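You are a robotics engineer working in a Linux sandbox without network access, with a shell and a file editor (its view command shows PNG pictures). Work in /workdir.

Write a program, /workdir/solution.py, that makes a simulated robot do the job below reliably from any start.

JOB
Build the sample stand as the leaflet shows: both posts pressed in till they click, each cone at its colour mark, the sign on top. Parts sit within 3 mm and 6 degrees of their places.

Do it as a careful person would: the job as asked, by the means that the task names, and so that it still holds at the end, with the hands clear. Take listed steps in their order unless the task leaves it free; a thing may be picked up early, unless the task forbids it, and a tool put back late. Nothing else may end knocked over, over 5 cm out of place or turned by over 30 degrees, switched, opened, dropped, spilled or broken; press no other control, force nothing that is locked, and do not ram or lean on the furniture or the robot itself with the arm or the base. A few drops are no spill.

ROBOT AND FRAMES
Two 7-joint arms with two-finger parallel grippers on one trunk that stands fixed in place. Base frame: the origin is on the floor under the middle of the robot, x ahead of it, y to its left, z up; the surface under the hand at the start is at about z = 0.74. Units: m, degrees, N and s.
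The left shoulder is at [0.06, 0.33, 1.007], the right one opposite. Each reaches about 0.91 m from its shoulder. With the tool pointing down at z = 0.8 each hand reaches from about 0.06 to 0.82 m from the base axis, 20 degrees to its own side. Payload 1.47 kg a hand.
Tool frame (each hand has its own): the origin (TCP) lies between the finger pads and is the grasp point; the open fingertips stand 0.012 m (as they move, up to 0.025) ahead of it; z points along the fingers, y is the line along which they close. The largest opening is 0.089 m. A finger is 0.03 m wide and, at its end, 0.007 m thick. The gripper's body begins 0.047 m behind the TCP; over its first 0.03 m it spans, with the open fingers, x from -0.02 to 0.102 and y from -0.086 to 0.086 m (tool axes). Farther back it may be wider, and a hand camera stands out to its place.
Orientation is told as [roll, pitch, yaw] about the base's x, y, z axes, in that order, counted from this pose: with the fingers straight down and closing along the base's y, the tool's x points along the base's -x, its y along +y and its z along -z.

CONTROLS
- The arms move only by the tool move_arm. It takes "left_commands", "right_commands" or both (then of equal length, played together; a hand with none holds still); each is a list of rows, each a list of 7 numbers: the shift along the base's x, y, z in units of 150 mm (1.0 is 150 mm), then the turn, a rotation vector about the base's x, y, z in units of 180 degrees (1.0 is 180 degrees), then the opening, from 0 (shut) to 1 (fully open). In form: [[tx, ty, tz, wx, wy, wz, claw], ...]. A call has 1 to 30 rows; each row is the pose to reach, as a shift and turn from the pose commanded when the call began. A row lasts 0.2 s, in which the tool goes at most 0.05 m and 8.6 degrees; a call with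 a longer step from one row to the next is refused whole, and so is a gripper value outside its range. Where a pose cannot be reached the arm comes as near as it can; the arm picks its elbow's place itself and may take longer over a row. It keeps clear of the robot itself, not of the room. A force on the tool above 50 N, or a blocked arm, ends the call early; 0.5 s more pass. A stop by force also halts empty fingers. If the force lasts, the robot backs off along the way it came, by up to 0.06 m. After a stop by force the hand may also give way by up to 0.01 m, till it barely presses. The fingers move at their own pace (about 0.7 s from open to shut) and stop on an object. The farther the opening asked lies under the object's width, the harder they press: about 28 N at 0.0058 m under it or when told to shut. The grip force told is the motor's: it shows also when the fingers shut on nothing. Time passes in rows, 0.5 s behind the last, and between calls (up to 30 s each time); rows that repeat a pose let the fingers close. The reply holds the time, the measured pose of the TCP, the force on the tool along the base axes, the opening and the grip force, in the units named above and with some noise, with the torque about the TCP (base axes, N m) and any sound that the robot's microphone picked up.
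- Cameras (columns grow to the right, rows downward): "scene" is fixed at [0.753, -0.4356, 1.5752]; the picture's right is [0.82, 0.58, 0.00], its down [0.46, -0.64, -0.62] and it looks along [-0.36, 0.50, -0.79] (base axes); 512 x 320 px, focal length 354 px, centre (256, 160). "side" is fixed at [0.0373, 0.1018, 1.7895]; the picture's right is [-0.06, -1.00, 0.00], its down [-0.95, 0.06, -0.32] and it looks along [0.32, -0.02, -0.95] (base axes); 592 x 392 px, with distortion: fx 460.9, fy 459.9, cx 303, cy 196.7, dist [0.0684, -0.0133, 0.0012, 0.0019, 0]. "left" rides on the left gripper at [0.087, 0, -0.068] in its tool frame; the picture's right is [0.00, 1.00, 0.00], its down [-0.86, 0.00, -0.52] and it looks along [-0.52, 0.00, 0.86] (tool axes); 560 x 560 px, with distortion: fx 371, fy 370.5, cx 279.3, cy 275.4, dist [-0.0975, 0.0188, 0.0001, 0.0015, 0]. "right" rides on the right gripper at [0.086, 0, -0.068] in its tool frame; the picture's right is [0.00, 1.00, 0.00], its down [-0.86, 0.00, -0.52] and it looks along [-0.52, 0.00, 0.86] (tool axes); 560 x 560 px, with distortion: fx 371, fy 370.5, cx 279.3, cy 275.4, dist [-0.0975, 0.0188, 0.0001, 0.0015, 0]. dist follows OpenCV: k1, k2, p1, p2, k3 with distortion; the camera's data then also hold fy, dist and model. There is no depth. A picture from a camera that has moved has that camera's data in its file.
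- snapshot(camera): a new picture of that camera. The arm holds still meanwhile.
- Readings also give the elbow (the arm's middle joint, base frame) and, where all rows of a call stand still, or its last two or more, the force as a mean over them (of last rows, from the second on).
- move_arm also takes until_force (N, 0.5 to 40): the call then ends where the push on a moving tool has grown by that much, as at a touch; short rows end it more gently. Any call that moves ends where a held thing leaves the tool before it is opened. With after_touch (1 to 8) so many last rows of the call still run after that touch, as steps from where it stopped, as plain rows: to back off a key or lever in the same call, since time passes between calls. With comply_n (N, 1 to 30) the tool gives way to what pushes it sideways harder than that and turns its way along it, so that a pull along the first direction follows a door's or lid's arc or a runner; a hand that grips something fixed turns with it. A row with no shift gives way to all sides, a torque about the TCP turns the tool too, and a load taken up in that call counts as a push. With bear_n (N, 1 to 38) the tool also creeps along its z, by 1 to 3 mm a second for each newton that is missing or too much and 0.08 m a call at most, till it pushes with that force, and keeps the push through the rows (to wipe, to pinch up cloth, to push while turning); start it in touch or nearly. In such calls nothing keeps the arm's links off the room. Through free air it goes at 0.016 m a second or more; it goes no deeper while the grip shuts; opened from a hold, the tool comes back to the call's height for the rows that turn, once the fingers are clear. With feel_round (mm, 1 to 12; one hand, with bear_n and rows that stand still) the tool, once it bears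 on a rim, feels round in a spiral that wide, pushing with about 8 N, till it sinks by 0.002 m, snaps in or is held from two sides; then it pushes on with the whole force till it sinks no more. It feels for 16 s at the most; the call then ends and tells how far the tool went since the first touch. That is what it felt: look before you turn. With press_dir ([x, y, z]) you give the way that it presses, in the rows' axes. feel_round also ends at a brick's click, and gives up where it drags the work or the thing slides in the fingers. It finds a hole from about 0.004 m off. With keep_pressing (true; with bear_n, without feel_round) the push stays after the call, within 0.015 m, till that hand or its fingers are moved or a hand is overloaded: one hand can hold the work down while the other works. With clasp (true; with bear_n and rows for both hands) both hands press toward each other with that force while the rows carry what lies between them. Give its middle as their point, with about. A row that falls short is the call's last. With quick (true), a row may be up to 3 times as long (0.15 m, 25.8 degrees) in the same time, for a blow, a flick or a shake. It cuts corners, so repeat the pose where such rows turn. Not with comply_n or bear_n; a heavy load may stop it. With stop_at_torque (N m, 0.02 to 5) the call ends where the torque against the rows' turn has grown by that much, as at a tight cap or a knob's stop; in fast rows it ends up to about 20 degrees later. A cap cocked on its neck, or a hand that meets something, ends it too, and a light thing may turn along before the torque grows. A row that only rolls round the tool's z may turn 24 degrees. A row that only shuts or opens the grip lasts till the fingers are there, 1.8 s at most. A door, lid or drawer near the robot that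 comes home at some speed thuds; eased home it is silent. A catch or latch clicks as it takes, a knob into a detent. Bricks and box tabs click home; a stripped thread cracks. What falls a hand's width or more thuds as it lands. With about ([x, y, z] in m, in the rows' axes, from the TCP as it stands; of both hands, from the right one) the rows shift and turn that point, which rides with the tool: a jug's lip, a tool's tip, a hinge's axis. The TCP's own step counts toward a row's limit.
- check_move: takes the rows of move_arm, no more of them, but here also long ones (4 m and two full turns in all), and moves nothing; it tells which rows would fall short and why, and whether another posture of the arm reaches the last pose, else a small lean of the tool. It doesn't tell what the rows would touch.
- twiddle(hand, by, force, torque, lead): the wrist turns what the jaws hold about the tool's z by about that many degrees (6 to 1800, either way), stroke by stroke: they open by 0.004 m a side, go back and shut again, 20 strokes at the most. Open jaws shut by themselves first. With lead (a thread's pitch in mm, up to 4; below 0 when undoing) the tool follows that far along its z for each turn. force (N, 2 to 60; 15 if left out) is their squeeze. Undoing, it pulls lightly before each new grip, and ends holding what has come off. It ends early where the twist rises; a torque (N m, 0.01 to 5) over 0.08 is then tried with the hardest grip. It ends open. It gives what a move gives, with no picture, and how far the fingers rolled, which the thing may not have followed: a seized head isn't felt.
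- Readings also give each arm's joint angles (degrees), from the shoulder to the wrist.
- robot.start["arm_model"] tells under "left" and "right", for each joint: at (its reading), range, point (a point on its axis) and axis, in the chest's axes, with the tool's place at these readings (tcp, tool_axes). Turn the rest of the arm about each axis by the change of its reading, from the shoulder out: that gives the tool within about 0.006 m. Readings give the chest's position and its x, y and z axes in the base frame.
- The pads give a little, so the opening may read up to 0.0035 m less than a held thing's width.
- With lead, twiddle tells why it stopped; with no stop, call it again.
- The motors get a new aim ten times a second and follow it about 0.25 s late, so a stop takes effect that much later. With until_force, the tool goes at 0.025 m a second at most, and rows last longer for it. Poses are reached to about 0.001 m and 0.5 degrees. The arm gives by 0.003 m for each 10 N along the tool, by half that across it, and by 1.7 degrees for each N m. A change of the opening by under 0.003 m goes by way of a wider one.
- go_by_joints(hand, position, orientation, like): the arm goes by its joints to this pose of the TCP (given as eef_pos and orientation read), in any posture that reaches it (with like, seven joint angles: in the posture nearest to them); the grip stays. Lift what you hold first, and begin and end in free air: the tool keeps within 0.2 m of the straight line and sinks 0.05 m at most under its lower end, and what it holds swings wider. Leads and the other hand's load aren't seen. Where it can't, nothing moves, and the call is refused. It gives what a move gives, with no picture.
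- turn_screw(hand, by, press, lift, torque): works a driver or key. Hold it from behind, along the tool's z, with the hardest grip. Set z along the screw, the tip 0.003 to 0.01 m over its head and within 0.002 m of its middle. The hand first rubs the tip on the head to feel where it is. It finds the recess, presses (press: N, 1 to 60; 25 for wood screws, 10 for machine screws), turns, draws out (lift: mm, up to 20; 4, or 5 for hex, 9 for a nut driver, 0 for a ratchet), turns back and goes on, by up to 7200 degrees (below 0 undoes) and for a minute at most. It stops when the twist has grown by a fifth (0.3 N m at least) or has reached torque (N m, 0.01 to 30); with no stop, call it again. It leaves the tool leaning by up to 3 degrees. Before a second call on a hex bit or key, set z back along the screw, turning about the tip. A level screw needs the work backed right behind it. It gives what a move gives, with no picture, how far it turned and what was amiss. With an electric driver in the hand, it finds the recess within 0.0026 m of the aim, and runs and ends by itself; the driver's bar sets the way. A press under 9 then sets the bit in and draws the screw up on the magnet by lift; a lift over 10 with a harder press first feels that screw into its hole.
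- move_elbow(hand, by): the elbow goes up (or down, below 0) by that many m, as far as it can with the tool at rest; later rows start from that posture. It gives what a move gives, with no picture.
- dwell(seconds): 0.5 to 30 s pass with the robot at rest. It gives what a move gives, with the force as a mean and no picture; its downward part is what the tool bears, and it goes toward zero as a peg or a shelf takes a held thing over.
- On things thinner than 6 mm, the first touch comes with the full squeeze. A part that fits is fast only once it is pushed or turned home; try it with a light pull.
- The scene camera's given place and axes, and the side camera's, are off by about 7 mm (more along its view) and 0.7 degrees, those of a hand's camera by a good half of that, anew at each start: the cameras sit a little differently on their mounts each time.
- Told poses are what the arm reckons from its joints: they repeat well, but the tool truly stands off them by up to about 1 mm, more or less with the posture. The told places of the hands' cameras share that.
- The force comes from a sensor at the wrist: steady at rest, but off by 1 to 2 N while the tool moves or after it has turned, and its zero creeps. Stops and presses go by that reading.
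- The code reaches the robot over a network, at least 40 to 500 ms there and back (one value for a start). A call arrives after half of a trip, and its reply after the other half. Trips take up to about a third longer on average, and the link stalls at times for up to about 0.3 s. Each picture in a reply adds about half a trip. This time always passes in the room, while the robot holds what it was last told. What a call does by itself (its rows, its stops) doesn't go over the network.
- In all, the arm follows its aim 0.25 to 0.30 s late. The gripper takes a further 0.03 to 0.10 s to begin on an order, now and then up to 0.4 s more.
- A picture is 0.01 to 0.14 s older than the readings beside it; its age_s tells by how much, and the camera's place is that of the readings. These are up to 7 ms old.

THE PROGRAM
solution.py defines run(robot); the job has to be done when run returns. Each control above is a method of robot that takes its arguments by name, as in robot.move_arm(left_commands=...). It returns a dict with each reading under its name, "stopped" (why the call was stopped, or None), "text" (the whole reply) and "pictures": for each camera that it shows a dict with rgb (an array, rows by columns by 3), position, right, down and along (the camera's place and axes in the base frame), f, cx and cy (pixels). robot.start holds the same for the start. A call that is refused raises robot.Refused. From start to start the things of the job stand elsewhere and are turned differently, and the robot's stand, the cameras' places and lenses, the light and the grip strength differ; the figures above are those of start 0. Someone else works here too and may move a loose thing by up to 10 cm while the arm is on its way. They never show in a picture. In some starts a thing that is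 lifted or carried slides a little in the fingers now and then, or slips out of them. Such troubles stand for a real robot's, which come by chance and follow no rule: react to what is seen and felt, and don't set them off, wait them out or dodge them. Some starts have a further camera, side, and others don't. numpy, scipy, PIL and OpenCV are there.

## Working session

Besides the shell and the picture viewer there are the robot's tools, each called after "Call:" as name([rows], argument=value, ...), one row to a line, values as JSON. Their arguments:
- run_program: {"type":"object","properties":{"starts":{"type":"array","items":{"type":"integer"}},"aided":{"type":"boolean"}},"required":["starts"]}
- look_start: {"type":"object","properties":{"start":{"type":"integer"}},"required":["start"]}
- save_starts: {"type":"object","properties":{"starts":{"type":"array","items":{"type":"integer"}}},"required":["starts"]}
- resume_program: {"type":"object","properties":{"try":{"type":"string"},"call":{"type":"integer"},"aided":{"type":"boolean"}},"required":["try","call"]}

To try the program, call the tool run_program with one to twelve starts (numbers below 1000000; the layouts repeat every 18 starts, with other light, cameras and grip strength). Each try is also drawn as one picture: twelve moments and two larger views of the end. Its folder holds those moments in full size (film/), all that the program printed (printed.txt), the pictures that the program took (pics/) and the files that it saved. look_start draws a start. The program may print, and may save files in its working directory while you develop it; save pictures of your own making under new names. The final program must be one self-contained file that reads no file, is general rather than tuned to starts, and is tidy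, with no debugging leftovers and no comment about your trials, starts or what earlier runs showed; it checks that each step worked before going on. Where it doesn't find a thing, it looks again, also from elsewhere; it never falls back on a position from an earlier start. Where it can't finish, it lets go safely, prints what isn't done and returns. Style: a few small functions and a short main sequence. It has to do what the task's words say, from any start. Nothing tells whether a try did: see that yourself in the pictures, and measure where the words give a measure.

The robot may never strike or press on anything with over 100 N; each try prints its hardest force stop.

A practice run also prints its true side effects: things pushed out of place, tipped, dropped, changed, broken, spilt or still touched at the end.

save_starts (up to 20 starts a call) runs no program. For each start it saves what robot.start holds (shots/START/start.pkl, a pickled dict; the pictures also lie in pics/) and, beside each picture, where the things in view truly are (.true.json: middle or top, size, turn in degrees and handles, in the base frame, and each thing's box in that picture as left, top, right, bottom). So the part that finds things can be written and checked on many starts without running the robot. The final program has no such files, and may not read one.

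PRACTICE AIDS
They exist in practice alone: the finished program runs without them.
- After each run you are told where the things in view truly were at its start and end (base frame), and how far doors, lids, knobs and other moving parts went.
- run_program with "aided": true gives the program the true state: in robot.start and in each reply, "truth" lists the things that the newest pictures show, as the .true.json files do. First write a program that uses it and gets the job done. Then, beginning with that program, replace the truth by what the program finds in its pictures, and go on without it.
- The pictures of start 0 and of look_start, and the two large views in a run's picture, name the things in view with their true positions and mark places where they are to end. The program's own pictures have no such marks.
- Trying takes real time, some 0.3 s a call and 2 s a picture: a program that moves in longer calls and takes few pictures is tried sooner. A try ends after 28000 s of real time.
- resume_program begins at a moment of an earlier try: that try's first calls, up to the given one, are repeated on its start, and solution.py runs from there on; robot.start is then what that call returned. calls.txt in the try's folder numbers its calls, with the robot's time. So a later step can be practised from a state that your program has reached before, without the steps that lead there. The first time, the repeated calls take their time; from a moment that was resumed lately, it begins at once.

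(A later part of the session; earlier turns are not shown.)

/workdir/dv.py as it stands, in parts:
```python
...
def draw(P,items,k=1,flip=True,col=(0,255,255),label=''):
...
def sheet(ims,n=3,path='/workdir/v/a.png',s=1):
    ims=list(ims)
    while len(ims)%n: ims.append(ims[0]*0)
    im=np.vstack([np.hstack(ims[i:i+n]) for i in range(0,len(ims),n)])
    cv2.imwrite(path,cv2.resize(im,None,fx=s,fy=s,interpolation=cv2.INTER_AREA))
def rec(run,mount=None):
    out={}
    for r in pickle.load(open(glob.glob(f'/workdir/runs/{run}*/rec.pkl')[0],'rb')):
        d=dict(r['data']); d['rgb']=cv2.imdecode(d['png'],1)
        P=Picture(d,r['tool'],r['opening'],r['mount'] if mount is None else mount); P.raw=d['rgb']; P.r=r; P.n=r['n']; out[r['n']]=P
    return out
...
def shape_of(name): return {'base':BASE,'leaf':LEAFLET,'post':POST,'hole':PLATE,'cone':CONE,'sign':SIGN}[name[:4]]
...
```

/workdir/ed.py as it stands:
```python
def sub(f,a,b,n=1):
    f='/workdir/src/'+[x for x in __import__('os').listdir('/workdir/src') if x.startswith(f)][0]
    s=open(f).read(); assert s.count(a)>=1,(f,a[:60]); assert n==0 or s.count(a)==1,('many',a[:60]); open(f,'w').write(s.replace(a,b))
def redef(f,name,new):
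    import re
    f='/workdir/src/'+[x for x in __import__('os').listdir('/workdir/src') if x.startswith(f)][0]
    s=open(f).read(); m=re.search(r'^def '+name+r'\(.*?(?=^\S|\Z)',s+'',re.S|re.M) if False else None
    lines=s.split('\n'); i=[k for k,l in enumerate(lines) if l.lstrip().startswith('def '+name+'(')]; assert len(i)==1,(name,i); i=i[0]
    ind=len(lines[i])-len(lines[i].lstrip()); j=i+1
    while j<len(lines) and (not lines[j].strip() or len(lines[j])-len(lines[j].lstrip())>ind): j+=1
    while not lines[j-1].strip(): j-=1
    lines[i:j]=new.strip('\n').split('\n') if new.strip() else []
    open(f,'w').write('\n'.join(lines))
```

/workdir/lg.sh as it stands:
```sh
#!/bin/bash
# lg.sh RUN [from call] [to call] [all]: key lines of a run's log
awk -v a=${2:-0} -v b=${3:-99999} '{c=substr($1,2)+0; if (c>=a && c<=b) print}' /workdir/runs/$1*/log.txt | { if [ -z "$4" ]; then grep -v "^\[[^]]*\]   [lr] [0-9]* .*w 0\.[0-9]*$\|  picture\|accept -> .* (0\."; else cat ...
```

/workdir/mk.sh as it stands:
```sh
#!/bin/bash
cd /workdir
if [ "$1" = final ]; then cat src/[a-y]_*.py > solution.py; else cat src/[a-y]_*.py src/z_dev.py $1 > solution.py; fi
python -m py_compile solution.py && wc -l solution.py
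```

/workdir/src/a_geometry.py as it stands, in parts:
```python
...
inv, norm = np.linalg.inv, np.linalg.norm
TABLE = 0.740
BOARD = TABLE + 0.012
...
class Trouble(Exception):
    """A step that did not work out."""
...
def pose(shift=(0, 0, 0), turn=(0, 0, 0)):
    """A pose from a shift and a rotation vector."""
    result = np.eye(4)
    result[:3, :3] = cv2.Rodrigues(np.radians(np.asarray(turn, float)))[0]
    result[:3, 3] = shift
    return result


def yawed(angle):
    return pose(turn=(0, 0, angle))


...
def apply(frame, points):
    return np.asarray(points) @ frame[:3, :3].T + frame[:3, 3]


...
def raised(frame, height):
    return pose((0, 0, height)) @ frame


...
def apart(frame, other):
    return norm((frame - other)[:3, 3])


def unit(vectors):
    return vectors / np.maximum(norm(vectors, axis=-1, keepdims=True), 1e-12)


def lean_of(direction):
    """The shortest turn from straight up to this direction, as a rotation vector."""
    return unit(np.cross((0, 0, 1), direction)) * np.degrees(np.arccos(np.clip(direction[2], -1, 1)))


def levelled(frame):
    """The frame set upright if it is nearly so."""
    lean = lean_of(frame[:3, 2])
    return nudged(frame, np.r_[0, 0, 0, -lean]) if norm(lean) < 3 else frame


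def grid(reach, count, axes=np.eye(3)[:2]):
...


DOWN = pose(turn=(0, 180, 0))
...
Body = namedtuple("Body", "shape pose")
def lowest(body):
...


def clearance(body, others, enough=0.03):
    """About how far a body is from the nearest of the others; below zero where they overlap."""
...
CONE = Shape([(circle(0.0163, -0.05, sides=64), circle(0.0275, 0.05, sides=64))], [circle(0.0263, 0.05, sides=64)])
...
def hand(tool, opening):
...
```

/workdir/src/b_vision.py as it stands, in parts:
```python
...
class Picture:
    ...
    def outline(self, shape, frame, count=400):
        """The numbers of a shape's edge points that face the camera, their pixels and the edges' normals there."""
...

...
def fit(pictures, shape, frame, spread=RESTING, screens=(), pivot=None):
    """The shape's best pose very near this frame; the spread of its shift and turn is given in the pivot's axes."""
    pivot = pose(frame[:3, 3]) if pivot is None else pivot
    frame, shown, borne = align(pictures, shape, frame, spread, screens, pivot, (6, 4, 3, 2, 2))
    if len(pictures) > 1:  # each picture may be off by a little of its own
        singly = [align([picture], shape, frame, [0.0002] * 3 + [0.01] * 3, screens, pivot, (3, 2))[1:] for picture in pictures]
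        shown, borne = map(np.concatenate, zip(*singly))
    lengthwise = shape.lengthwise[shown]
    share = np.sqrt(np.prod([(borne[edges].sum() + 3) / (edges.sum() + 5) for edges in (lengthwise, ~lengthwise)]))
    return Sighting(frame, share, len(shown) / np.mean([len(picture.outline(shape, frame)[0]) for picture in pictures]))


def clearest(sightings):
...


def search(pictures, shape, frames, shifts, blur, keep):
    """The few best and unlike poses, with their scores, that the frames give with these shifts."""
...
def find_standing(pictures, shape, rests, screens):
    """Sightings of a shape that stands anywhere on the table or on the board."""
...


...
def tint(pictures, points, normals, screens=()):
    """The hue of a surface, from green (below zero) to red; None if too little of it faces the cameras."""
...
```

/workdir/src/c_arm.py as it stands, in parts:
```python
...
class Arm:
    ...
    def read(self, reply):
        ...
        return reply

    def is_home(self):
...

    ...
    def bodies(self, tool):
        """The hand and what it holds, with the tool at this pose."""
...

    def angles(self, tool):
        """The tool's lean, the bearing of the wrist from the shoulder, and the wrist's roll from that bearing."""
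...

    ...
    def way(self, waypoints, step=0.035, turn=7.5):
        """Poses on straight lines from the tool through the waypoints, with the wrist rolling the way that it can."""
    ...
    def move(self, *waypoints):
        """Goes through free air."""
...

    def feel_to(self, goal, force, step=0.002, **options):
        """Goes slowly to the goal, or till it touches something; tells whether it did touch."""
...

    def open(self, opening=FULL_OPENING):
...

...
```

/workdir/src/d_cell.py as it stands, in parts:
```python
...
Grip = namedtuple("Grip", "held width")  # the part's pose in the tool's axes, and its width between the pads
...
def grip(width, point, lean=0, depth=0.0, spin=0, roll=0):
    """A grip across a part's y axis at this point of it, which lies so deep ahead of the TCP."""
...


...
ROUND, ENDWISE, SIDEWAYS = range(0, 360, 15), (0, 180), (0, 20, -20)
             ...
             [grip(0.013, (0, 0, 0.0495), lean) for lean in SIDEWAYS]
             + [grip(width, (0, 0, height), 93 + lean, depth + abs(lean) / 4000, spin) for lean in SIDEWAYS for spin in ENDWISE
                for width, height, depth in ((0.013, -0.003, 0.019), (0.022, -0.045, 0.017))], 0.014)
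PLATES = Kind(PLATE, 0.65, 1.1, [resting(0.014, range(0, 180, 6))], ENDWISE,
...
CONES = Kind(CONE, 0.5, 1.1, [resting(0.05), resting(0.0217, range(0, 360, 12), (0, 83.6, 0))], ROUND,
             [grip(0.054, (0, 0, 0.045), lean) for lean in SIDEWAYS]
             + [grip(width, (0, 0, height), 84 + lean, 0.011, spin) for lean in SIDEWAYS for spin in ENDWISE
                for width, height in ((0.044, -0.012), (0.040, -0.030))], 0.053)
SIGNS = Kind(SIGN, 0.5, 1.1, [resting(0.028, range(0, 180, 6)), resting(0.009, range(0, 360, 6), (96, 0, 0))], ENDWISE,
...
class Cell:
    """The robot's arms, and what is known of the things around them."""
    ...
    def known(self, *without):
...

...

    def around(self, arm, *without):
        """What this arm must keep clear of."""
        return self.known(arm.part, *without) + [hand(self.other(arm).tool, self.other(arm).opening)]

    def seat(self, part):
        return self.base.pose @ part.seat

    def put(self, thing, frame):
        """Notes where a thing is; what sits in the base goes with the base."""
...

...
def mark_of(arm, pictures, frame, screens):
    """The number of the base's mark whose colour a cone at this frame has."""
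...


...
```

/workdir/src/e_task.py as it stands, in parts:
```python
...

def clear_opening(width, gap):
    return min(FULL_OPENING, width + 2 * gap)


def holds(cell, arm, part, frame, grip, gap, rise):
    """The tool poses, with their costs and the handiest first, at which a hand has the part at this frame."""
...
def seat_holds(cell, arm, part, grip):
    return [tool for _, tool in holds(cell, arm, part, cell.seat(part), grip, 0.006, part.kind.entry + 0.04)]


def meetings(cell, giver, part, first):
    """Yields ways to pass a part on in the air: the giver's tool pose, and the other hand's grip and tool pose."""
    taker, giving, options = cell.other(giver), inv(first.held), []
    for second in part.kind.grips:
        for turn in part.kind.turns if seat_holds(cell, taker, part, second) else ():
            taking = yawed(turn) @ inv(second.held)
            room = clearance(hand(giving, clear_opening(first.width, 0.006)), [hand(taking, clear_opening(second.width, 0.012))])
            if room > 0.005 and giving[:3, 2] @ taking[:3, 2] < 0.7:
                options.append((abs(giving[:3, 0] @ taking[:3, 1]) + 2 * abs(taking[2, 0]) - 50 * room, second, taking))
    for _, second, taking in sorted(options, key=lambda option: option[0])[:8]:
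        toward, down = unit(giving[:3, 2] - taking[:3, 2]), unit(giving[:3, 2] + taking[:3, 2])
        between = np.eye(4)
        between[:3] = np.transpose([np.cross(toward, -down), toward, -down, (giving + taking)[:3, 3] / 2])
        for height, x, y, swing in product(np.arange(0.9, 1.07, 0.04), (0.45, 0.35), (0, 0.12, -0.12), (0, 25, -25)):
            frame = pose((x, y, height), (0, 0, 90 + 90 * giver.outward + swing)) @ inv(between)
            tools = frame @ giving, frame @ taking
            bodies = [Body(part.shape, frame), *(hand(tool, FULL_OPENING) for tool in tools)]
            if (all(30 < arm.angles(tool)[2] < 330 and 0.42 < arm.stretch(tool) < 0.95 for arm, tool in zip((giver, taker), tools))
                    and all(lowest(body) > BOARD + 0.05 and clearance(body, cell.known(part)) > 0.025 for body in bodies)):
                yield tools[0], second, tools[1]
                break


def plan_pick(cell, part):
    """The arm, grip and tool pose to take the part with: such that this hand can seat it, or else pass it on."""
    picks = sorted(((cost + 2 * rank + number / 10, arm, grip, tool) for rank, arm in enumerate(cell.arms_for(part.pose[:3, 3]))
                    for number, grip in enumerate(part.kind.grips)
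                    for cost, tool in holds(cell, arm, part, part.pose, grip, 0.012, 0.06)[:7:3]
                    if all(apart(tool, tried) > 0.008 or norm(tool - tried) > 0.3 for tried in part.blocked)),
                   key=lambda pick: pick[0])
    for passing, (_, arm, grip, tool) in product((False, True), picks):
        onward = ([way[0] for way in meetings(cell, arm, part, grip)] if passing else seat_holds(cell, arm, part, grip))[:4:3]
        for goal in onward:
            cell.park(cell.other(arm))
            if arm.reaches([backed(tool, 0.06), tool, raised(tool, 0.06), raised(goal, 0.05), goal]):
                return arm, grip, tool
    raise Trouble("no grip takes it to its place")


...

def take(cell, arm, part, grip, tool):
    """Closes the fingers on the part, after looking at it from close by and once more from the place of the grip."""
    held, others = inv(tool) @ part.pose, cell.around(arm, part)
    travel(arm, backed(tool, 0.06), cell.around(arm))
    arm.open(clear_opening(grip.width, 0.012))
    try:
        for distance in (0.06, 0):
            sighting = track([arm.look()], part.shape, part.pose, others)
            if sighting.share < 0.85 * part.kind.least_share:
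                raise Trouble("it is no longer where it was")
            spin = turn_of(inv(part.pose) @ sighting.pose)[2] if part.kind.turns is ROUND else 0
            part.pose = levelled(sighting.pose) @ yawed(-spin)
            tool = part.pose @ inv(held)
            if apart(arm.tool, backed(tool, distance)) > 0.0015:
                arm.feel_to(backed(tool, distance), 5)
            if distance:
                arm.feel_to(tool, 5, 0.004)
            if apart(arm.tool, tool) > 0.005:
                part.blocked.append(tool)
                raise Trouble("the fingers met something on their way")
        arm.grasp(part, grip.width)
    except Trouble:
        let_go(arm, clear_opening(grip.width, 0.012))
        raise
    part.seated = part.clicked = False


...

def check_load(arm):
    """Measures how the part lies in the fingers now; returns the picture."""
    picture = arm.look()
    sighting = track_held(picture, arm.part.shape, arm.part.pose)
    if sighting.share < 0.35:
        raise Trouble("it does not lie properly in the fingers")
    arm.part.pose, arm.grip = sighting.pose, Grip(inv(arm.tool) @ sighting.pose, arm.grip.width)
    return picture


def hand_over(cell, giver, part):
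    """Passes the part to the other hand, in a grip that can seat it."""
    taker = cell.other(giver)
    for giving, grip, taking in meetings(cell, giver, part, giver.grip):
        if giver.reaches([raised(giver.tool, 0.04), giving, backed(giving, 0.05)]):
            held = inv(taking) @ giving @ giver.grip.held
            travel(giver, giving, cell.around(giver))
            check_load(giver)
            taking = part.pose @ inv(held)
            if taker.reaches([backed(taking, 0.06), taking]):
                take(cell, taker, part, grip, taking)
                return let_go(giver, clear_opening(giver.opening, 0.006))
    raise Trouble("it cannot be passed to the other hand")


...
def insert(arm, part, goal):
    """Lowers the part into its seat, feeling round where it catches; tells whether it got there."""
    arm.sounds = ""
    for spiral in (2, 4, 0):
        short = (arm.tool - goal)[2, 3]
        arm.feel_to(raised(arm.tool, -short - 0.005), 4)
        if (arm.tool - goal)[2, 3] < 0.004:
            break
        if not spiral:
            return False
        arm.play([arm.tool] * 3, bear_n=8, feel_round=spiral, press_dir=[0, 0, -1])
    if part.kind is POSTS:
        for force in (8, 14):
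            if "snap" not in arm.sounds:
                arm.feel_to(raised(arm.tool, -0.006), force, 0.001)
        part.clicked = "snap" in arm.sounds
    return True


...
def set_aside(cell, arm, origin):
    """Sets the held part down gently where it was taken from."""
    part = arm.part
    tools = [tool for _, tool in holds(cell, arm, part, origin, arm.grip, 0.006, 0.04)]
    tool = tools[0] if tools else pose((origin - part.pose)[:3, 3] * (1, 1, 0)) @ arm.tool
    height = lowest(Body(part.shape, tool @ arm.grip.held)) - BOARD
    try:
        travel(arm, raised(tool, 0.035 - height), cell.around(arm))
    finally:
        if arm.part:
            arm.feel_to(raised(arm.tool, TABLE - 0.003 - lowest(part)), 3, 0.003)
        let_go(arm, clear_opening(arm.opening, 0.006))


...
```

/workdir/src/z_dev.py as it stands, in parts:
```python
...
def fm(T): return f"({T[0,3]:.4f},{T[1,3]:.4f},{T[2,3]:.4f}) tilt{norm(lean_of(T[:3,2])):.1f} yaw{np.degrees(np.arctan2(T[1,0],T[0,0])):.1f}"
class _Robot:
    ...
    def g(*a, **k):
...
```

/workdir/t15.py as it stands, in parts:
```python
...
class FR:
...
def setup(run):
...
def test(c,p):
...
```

```bash
cd /workdir && ./lg.sh 011_start0 108 170 all | grep "track\|picture\|w 0.0[45]" | grep -v BASE | grep -B1 "track" | grep -v "^--" | cut -c1-170 | head -40
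```

```text
[111]   picture 35
[111] track -> CONE (0.4449,-0.2710,0.7620) tilt85.5 yaw-89.8 share 0.93 views 1.0
[113]   picture 36
[113] track -> CONE (0.4449,-0.2713,0.7620) tilt85.5 yaw-89.8 share 0.94 views 0.9
[116]   picture 37
[116] track_held -> CONE (0.4463,-0.2717,0.8020) tilt85.3 yaw-93.1 share 0.92 views 0.6 moved(tool) [ 0.3  0.8 -0.5] [-0.1 -0.3  0.4]
[120]   picture 38
[120] track_held -> CONE (0.3501,-0.0078,0.9228) tilt41.5 yaw90.1 share 0.82 views 0.5 moved(tool) [ 0.6 -1.2  0.1] [ 0.1  0.  -0.3]
[125]   picture 39
[125] track -> CONE (0.3508,-0.0087,0.9227) tilt40.4 yaw89.3 share 0.90 views 1.0
[128]   picture 40
[128] track -> CONE (0.3507,-0.0089,0.9230) tilt40.3 yaw90.1 share 0.78 views 1.0
[135]   picture 41
[135] track_held -> CONE (0.3510,-0.0092,0.9228) tilt40.3 yaw90.1 share 0.87 views 0.8 moved(tool) [-0.2  0.3  0.3] [-0.  0. -0.]
[139]   picture 42
[139] track_held -> CONE (0.4382,0.1955,0.8901) tilt5.0 yaw-104.7 share 0.42 views 0.8 moved(tool) [-12.9   0.7   5.3] [-0.1 -4.8 -0.1]
[147]   picture 43
[147] track_held -> CONE (0.4305,0.1639,0.9121) tilt10.4 yaw-105.9 share 0.47 views 0.8 moved(tool) [ 23.3  -0.2 -14.9] [ 0.6 10.1  0. ]
[150]   picture 44
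[150] track_held -> CONE (0.4359,0.1819,0.8961) tilt0.1 yaw-105.3 share 0.45 views 0.8 moved(tool) [0.3 0.  0.1] [ 0.1  0.  -0. ]
[158]   picture 45
[158] track_held -> CONE (0.4367,0.1906,0.8975) tilt1.8 yaw-103.1 share 0.50 views 0.8 moved(tool) [-2.   0.2 -2.3] [-0.1 -1.8  0. ]
[161]   picture 46
[161] track_held -> CONE (0.4364,0.1823,0.8962) tilt0.3 yaw-105.3 share 0.46 views 0.8 moved(tool) [-0.2 -0.1 -0.1] [ 0.1 -0.1 -0. ]
[170]   picture 47
[170] track -> CONE (0.4361,0.1822,0.8269) tilt0.4 yaw-105.2 share 0.68 views 0.7
```

```bash
cd /workdir && cat > t16.py <<'E'
from dv import *
R=rec(sys.argv[1]); ims=[]
for n in map(int,sys.argv[3:]):
    P=R[n]; sh=shape_of(sys.argv[2])
    ims.append(draw(P,[(sh,P.r['tool']@P.r['load'])] if P.r['load'] is not None else [(shape_of(a),T) for a,T,_ in P.r['known'] if a[:4]==sys.argv[2]],label=str(n)))
sheet(ims,min(3,len(ims)),s=0.9)
E
python t16.py 011_start0 cone 41 42 43
```

```text
(no output)
```

View /workdir/v/a.png

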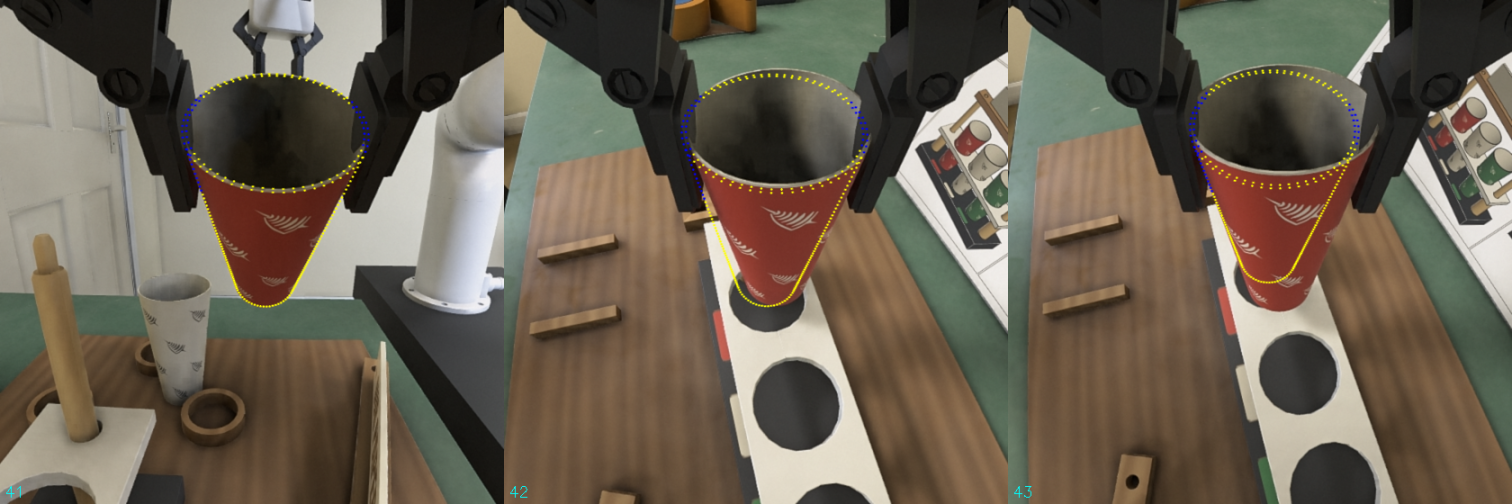

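```bash
cd /workdir && python - <<'E'
from ed import *
redef('b','track_held','''
def track_held(picture, shape, frame):
    """The best pose near this frame of a shape between the pads, where it may have slid, swung or rocked."""
    tool = picture.fingers.pose
    swung = [tool @ pose(turn=(rock, swing, 0)) @ inv(tool) @ frame for rock in (0, -5, 5) for swing in np.arange(-30, 31, 2)]
    slid = search([picture], shape, swung, grid(0.021, 15, tool[:3, ::2].T[:2]), 5, 5)
    here = fit([picture], shape, frame, (0.0015, 0.001, 0.001, 0.5, 1, 0.7), pivot=tool)
    there = clearest(fit([picture], shape, start, (0.004, 0.002, 0.004, 3, 3, 2), pivot=tool)
                     for start in [frame] + [start for _, start in slid])
    return there if there.share > here.share + 0.05 else here
''')
E
cat > t17.py <<'E'
from dv import *
R=rec(sys.argv[1]); sh=shape_of(sys.argv[2]); held=None; ims=[]
for n in map(int,sys.argv[3:]):
    P=R[n]; tool=P.r['tool']; held=P.r['load'] if held is None else held; t0=time.time()
    s=track_held(P,sh,tool@held); held=inv(tool)@s.pose
    print(n,f'{s.share:.2f}',(held[:3,3]*1e3).round(1),lean_of(-held[:3,2]).round(1),'w',P.r['opening'],f'{time.time()-t0:.1f}s'); ims.append(draw(P,[(sh,s.pose)],label=str(n)))
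sheet(ims[-3:],3,s=0.9)
E
python t17.py 011_start0 cone 41 42 43 44 45 46
```

```text
41 0.87 [-0.1  0.7 45.4] [ 0.  0. -0.] w 0.0515 0.4s
42 0.72 [ 0.  -2.4 43. ] [ 2.9  0.5 -0. ] w 0.0515 0.3s
43 0.83 [ 3.  -2.2 39.7] [ 1.9  2.9 -0. ] w 0.0512 0.3s
44 0.86 [ 3.2 -2.3 40. ] [ 1.8  3.1 -0. ] w 0.0512 0.3s
45 0.88 [ 1.1 -2.1 37.4] [ 1.7  1.1 -0. ] w 0.0512 0.3s
46 0.82 [ 1.  -2.  37.2] [ 1.7  1.  -0. ] w 0.0512 0.3s
```

View /workdir/v/a.png

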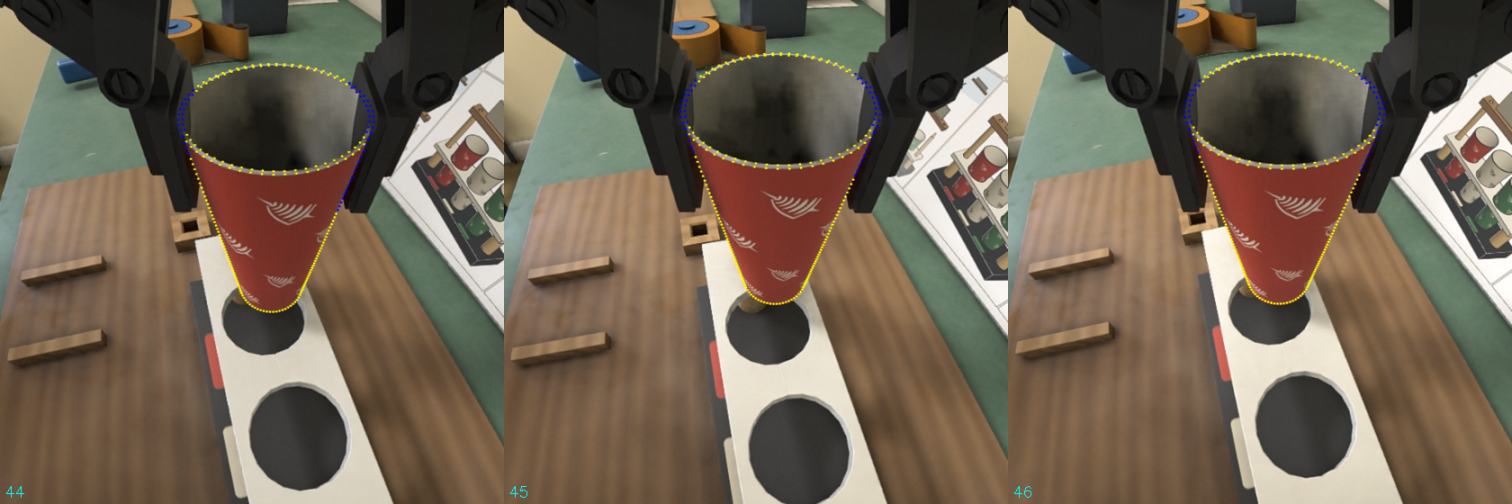

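```bash
cd /workdir && ./lg.sh 011_start9 198 262 all | grep -v "accept\|check\|TROUBLE\|hand_over" | cut -c1-160 | awk 'NR<=42' | grep -v "picture [0-9]*[13579]$" | sed -n '8,42p'; cat > t18.py <<'E'
from t15 import *
R=rec('011_start9'); n=[n for n,P in R.items() if P.r['load'] is not None and any(a=='cone 2' and s for a,T,s in P.r['known'])][1]; P=R[n]
c=Cell(FR(0))
for t in [c.base,c.leaflet,*c.parts]:
    for a,T,s in P.r['known']:
        if a==t.name: t.pose,t.seated=T,s
arm=c.arms[1]; p=c.cones[0]; g=Grip(P.r['load'],P.r['opening']); print(n,(g.held[:3,3]*1e3).round(1),g.width,fm(c.leaflet.pose))
for G in (g,CONES.grips[0]):
  print()
  for turn in ROUND:
    tool=c.seat(p)@yawed(turn)@inv(G.held); hs=[hand(tool,G.width),hand(tool,G.width+.012)]
    room,who=min((clearance(b,[o]),o.name) for b in hs for o in c.known(p))
    if room>-0.004: print(turn,int(arm.angles(tool)[2]),f'{room*1e3:.1f}',who,end=' | ')
E
python t18.py
```

```text
[204]   r 1  [0.3443, -0.2832, 0.85] [0.1, -0.3, -88.8] F [0.5, 0.4, 0.5] w 0.052
[205]   r 4  [0.3447, -0.2839, 0.8901] [0.1, -0.3, -88.8] F [0.5, -0.1, 0.0] w 0.0516
[206] track_held -> CONE (0.3452,-0.2770,0.8607) tilt29.8 yaw0.8 share 0.39 views 0.8 moved(tool) [  7.6   0.1 -16.6] [-0.5 29.8  0.2]
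[207]   picture 62
[207] track_held -> CONE (0.3450,-0.2770,0.8606) tilt29.8 yaw0.8 share 0.38 views 0.8 moved(tool) [-0.  -0.2  0.1] [0. 0. 0.]
[208] track_held -> CONE (0.3449,-0.2771,0.8605) tilt29.8 yaw0.7 share 0.39 views 0.8 moved(tool) [-0.1 -0.   0.1] [-0. -0.  0.]
[209]   picture 64
[209] track_held -> CONE (0.3448,-0.2774,0.8604) tilt29.8 yaw0.7 share 0.39 views 0.8 moved(tool) [-0.3 -0.1  0.2] [0. 0. 0.]
[210] track_held -> CONE (0.3451,-0.2820,0.8749) tilt22.0 yaw1.0 share 0.42 views 1.3 moved(tool) [ -4.6   0.2 -14.5] [ 0.5 -7.8 -0.3]
[211]   r 17  [0.3417, -0.2808, 0.8589] [0.4, -22.6, -13.8] F [-4.5, -0.1, 14.9] w 0.0516
[212]   r 20 uf3 [0.3406, -0.2817, 0.8587] [0.3, -22.8, -13.8] F [0.0, -0.3, -0.2] w 0.0516 STOP 2 (right hand): the force on the tool changed
[213]   r 1  [0.3398, -0.2817, 0.8588] [0.3, -22.1, -13.8] F [0.3, -0.3, -0.1] w 0.0643
[214]   r 4  [0.3218, -0.278, 0.9056] [0.2, -22.2, -14.2] F [0.0, -0.3, 0.0] w 0.0643
[215]   r 11  [0.2986, -0.2431, 1.0497] [0.1, 0.2, -40.3] F [-0.3, 0.1, -0.2] w 0.0643
[216]   r 1  [0.2986, -0.2431, 1.0497] [0.1, 0.1, -40.2] F [-0.1, 0.0, -0.3] w 0.0888
[217]   picture 66
[217] track -> SIGN (0.2904,-0.2308,0.7787) yaw90.0 share 0.59 views 1.0
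[217] track -> CONE (0.3386,-0.2899,0.8449) tilt0.6 yaw80.1 share 0.28 views 1.0
[218]   r 17  [0.3837, -0.2368, 1.0497] [-0.2, -0.2, -130.6] F [-0.2, -0.1, -0.2] w 0.0888
[219] track -> CONE (0.5463,-0.2656,0.8031) yaw1.2 share 0.86 views 1.0
[219] track -> SIGN (0.2903,-0.2307,0.7787) yaw90.0 share 0.60 views 1.0
[219] track -> CONE (0.4357,-0.0801,0.8228) yaw-89.9 share 0.60 views 0.0
[220]   r 13  [0.4036, -0.2931, 1.0501] [0.0, 0.1, 169.5] F [0.1, 0.3, -0.2] w 0.0888
[221]   picture 68
[221] track -> SIGN (0.2910,-0.2309,0.7786) yaw89.9 share 0.71 views 1.0
[221] track -> CONE (0.4357,-0.0798,0.8228) yaw-89.9 share 0.21 views 0.3
[222]   r 17  [0.3307, -0.2391, 1.0502] [0.2, 0.3, -93.2] F [0.5, 0.3, -0.2] w 0.0888
[223] track -> CONE (0.5464,-0.2658,0.8032) yaw1.2 share 0.78 views 0.8
[223] track -> CONE (0.3272,-0.2988,0.8011) tilt41.6 yaw-9.6 share 0.93 views 1.0
62 [ 7.1  0.5 29.3] 0.0516 (0.7297,-0.0702,0.8791) tilt0.0 yaw-95.68

210 355 -1.2 cone 2 | 225 16 -1.1 hole plate | 240 36 -1.6 post 1 | 285 88 -3.0 post 1 | 300 103 -2.4 post 1 | 315 117 -1.1 hole plate | 330 129 -1.9 cone 2 | 
0 236 2.4 post 2 | 15 251 1.9 post 2 | 30 266 8.3 cone 2 | 45 281 1.3 cone 2 | 135 11 1.3 cone 2 | 150 26 8.3 cone 2 | 165 41 1.6 post 1 | 180 56 2.6 post 1 | 195 71 0.7 post 1 | 210 86 8.3 cone 2 | 225 101 1.3 cone 2 | 315 191 1.3 cone 2 | 330 206 8.3 cone 2 | 345 221 0.1 post 2 | 
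```

```bash
cd /workdir && ./lg.sh 011_start9 199 204 all | grep "track\|r [0-9]" | cut -c1-140; python t16.py 011_start9 cone 60 61 65; cp v/a.png v/b.png; python t17.py 011_start9 cone 61 62 65
```

```text
[199]   r 11  [0.3438, -0.2833, 0.9105] [-0.2, 0.0, -88.9] F [-0.2, -0.2, 0.3] w 0.0888
[200]   r 1  [0.3439, -0.2833, 0.9106] [-0.2, 0.0, -88.9] F [-0.2, -0.3, 0.4] w 0.0775
[201] track -> CONE (0.3445,-0.2837,0.8050) yaw1.0 share 0.80 views 1.0
[202]   r 16 uf5 [0.3442, -0.2834, 0.8495] [-0.2, 0.0, -88.9] F [0.3, 0.1, 0.6] w 0.0775
[203] track -> CONE (0.3449,-0.2839,0.8041) yaw1.0 share 0.70 views 1.0
[204]   r 1  [0.3443, -0.2832, 0.85] [0.1, -0.3, -88.8] F [0.5, 0.4, 0.5] w 0.052
61 0.78 [-0.3 -2.6 46. ] [ 3.4  0.6 -0. ] w 0.0516 0.3s
62 0.78 [-0.3 -2.8 46.1] [ 3.4  0.6 -0. ] w 0.0516 0.2s
65 0.77 [-0.3 -2.6 46.1] [ 3.4  0.6 -0. ] w 0.0516 0.2s
```

View /workdir/v/b.png

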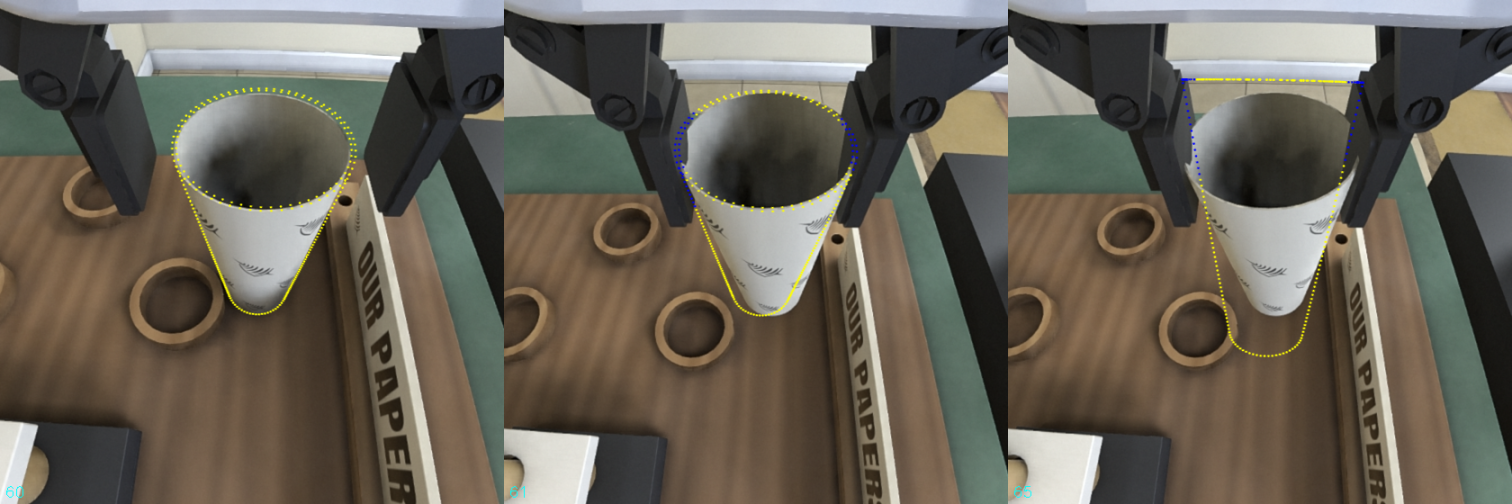

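```bash
cd /workdir && cat > t19.py <<'E'
from dv import *
R=rec('011_start16'); log=open('runs/011_start16/log.txt').read()
ns=[n for n,P in R.items() if P.r['side']=='right'][:6]; M=R[ns[-1]].r['mount']; R=rec('011_start16',M); P=[R[n] for n in ns[2:]]
K={a:Body(shape_of(a),T) for a,T,_ in R[ns[-1]+1].r['known']}
S=sorted(find_standing(P,CONE,CONES.rests[1],list(K.values())),key=lambda s:-s.share)
for s in S[:2]:
    wall = abs(CONE.cloud[:, 2]) < 0.04; outward = unit(unit(CONE.cloud[wall] * (1, 1, 0)) - (0, 0, 0.11))
    print(f'{s.share:.2f}',fm(s.pose),clearance(Body(CONE,s.pose),K.values()),tint(P,apply(s.pose,CONE.cloud[wall]),outward@s.pose[:3,:3].T,K.values()))
sheet([draw(p,[(CONE,S[0].pose),K['leaflet']],label=str(p.n)) for p in P[1:]],3,s=0.9)
E
python t19.py; grep "tint" runs/011_start16/log.txt | head -6 | tr '\n' ' '
```

```text
0.68 (0.6430,-0.1063,0.7587) tilt84.4 yaw16.16 -0.014904367089972503 -0.35931134
0.52 (0.6364,-0.0271,0.7560) tilt83.7 yaw-82.60 -0.02202031983209035 0.04985727
[17 38s cpu3] tint -> 0.06 [17 38s cpu3] tint -> 0.82 [17 38s cpu3] tint -> -0.38 [31 78s cpu12] tint -> 0.02 [31 78s cpu12] tint -> 0.8 [31 78s cpu12] tint -> -0.37 
```

View /workdir/v/a.png

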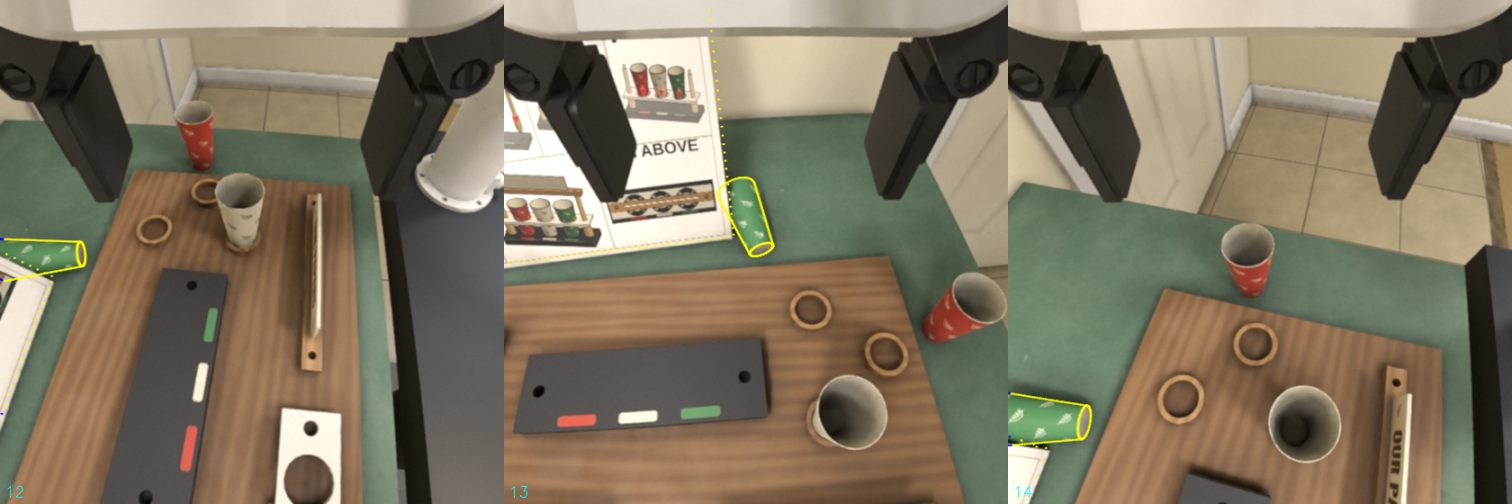

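```bash
cd /workdir && python - <<'E'
from ed import *
sub('b','len(shown) / np.mean([len(picture.outline(shape, frame)[0]) for picture in pictures]))','len(shown) / np.mean([len(picture.outline(shape, frame)[0]) + 1 for picture in pictures]))')
redef('d','accept','''
def has_room(cell, thing, frame, others):
    """Whether a thing can be at this frame: not in the table, in another thing, or more than a little under the leaflet."""
    body = Body(thing.shape, frame)
    seats = [Body(part.shape, cell.seat(part)) for part in cell.parts if part.kind is thing.kind]
    if thing is cell.base or clearance(body, seats) < 0:
        others = [other for other in others if other.kind is thing.kind]
    return lowest(body) > TABLE - 0.012 and all(clearance(body, [other]) > (-0.02 if other is cell.leaflet else -0.005)
                                                for other in others)


def accept(cell, arm, thing, pictures, sightings, others, least_share, least_views):
    """Takes the clearest sighting that can be this thing; tells whether there was one."""
    for sighting in sorted(sightings, key=lambda sighting: -sighting.share):
        if sighting.share < least_share or sighting.views < least_views or not has_room(cell, thing, sighting.pose, others):
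            continue
        mark = None if thing.mark is None else mark_of(arm, pictures, sighting.pose, others)
        if mark == thing.mark or mark is None and thing.pose is not None and apart(thing.pose, sighting.pose) < 0.02:
            cell.put(thing, levelled(sighting.pose))
            return True
    return False
''')
redef('c','travel','''
def travel(arm, goal, obstacles):
    """Rises, crosses over at the lowest level that clears everything well, and comes down to the goal."""
    ways = []
    for level in np.arange(min(arm.tool[2, 3], goal[2, 3]), 1.16, 0.015):
        corners = [raised(tool, max(0, level - tool[2, 3])) for tool in (arm.tool, goal)]
        crossing = arm.way(corners, 0.015)[len(arm.way(corners[:1], 0.015)) - 1:]
        ways.append((min(min(lowest(body) - BOARD - 0.015, clearance(body, obstacles))
                         for tool in crossing for body in arm.bodies(tool)), corners))
        if ways[-1][0] > 0.015:
            break
    room, corners = max(ways, key=lambda way: way[0])
    if room < 0.003:
        raise Trouble("there is no free way")
    arm.move(*corners, goal)
''')
redef('d','around','''
    def around(self, arm, *without):
        """What this arm must keep clear of."""
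        other = self.other(arm)
        return self.known(arm.part, *without) + ([] if other.is_home() else [hand(other.tool, other.opening)])
''')
sub('e','if sighting.share < 0.35:','if sighting.share < arm.part.kind.least_share:')
sub('e','''def check_load(arm):''','''def lift(cell, arm):
    """Lifts what the hand holds, after drawing it out from under the leaflet if it lies there."""
    if cell.leaflet.pose is not None and clearance(arm.part, [cell.leaflet]) < 0:
        away = unit((arm.part.pose - cell.leaflet.pose)[:3, 3] * (1, 1, 0))
        arm.feel_to(pose(0.035 * away + (0, 0, 0.008)) @ arm.tool, 8)
    arm.move(raised(arm.tool, 0.04))


def check_load(arm):''')
sub('e','''    take(cell, arm, part, grip, tool)
    arm.move(raised(arm.tool, 0.04))
''','''    take(cell, arm, part, grip, tool)
    lift(cell, arm)
''')
sub('e','''    for spiral in (2, 4, 0):
''','''    for spiral in (0,) if part.kind is CONES else (2, 4, 0):
''')
sub('e','raised(tool, 0.035 - height)','raised(tool, 0.05 - height)')
sub('d','for lean in SIDEWAYS for spin in ENDWISE\n                for width, height in ((0.044','for lean in (*SIDEWAYS, 35) for spin in ENDWISE\n                for width, height in ((0.044')
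E
cat > t20.py <<'E'
from t15 import *
c=setup('011_start16'); p=c.cones[2]; p.pose=pose((0.643,-0.1063,0.7595),(0,0,16))@pose(turn=(0,84.4,0))
for q in [*c.posts,c.plate]: q.seated=True
c.put(c.base,c.base.pose)
for k,g in enumerate(CONES.grips):
    print(k,[(round(x,1),fm(t@DOWN)[:32],round(clearance(hand(t,g.width+.024),c.known(p)),3)) for x,t in holds(c,c.arms[1],p,p.pose,g,0.012,0.06)[:1]],end='\n' if k%2 else ' ')
test(c,p)
E
python t20.py | sed 's/np.float64//g'
```

```text
0 [] 1 []
2 [] 3 []
4 [] 5 []
6 [] 7 []
8 [] 9 []
10 [] 11 []
12 [] 13 []
14 [] 15 []
16 [] 17 []
18 [] cone 3 no grip takes it to its place
```

```bash
cd /workdir && cat > t21.py <<'E'
from t15 import *
c=setup('011_start16'); p=c.cones[2]; p.pose=pose((0.643,-0.1063,0.7595),(0,0,16))@pose(turn=(0,84.4,0)); arm=c.arms[1]
print(fm(c.leaflet.pose))
for h,w in ((-0.012,.044),(-0.03,.04),(-0.04,.038)):
  for lean in (0,20,35,45):
    for spin in (0,180):
      g=grip(w,(0,0,h),84+lean,0.011,spin); out=[]
      for turn in range(0,360,15):
        tool=p.pose@yawed(turn)@inv(g.held); l,_,roll=arm.angles(tool)
        if norm(l)<50 and 25<roll<335:
            out.append((min(round(1e3*clearance(hand(tool,w+.024),c.known(p))),round(1e3*(lowest(hand(tool,w+.024))-0.74))),round(1e3*clearance(hand(tool,w+.024),c.known(p))),turn,int(norm(l))))
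      print(h,lean,spin,sorted(out)[-1:],end=' | ')
    print()
E
python t21.py
```

```text
(0.7080,0.1303,0.8798) tilt0.0 yaw-86.74
-0.012 0 0 [(-8, -8, 195, 14)] | -0.012 0 180 [(-16, -12, 135, 44)] | 
-0.012 20 0 [(-3, -3, 195, 24)] | -0.012 20 180 [] | 
-0.012 35 0 [(-4, -1, 195, 37)] | -0.012 35 180 [] | 
-0.012 45 0 [(-4, -4, 180, 44)] | -0.012 45 180 [] | 
-0.03 0 0 [(-4, -4, 195, 14)] | -0.03 0 180 [(-17, 1, 135, 44)] | 
-0.03 20 0 [(1, 1, 180, 19)] | -0.03 20 180 [] | 
-0.03 35 0 [(2, 7, 180, 34)] | -0.03 35 180 [] | 
-0.03 45 0 [(1, 7, 180, 44)] | -0.03 45 180 [] | 
-0.04 0 0 [(-3, -2, 195, 14)] | -0.04 0 180 [(-18, 6, 135, 44)] | 
-0.04 20 0 [(2, 6, 180, 19)] | -0.04 20 180 [] | 
-0.04 35 0 [(0, 10, 180, 34)] | -0.04 35 180 [] | 
-0.04 45 0 [(0, 6, 180, 44)] | -0.04 45 180 [] | 
```

```bash
cd /workdir && python - <<'E'
from ed import *
sub('d','84 + lean, 0.011, spin)','84 + lean, 0.0135 + abs(lean) / 4000, spin)')
sub('d','((0.044, -0.012), (0.040, -0.030))','((0.044, -0.012), (0.039, -0.035))')
sub('e','def clear_opening(width, gap):','TAKING_GAP, LEAVING_GAP = 0.009, 0.006  # between each pad and the part\n\n\ndef clear_opening(width, gap):')
s=open('src/e_task.py').read()
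s=s.replace('width, 0.012)','width, TAKING_GAP)').replace('grip, 0.012,','grip, TAKING_GAP,').replace('width, 0.006)','width, LEAVING_GAP)').replace('opening, 0.006)','opening, LEAVING_GAP)').replace('grip, 0.006,','grip, LEAVING_GAP,')
open('src/e_task.py','w').write(s)
E
grep -n "0\.012\|0\.006" src/e_task.py | cut -c1-120; python t20.py | sed 's/np.float64//g' | grep -v "^[0-9]* \[\] [0-9]* \[\]$"; ./mk.sh
```

```text
3:TAKING_GAP, LEAVING_GAP = 0.009, 0.006  # between each pad and the part
160:                arm.feel_to(raised(arm.tool, -0.006), force, 0.001)
8 [((4.0), '(0.6049,-0.1221,0.7729) tilt24.6', (0.012))] 9 []
16 [((4.0), '(0.5988,-0.1242,0.7737) tilt37.5', (0.018))] 17 []
18 [] cone 3 (0.6430,-0.1063,0.7595) tilt84.4 yaw16.00 | right 8 (0.6049,-0.1221,0.7729) tilt24.6 yaw-167.80 1s
    (0.4500,-0.0388,0.9611) tilt52.0 yaw-90.00 256 0 (0.4500,0.0388,0.9989) tilt52.0 yaw-90.00 283 0.03
    (0.4500,-0.0388,0.9611) tilt52.0 yaw-90.00 256 0 (0.4500,0.0388,0.9989) tilt52.0 yaw90.00 103 0.03
1151 solution.py
```

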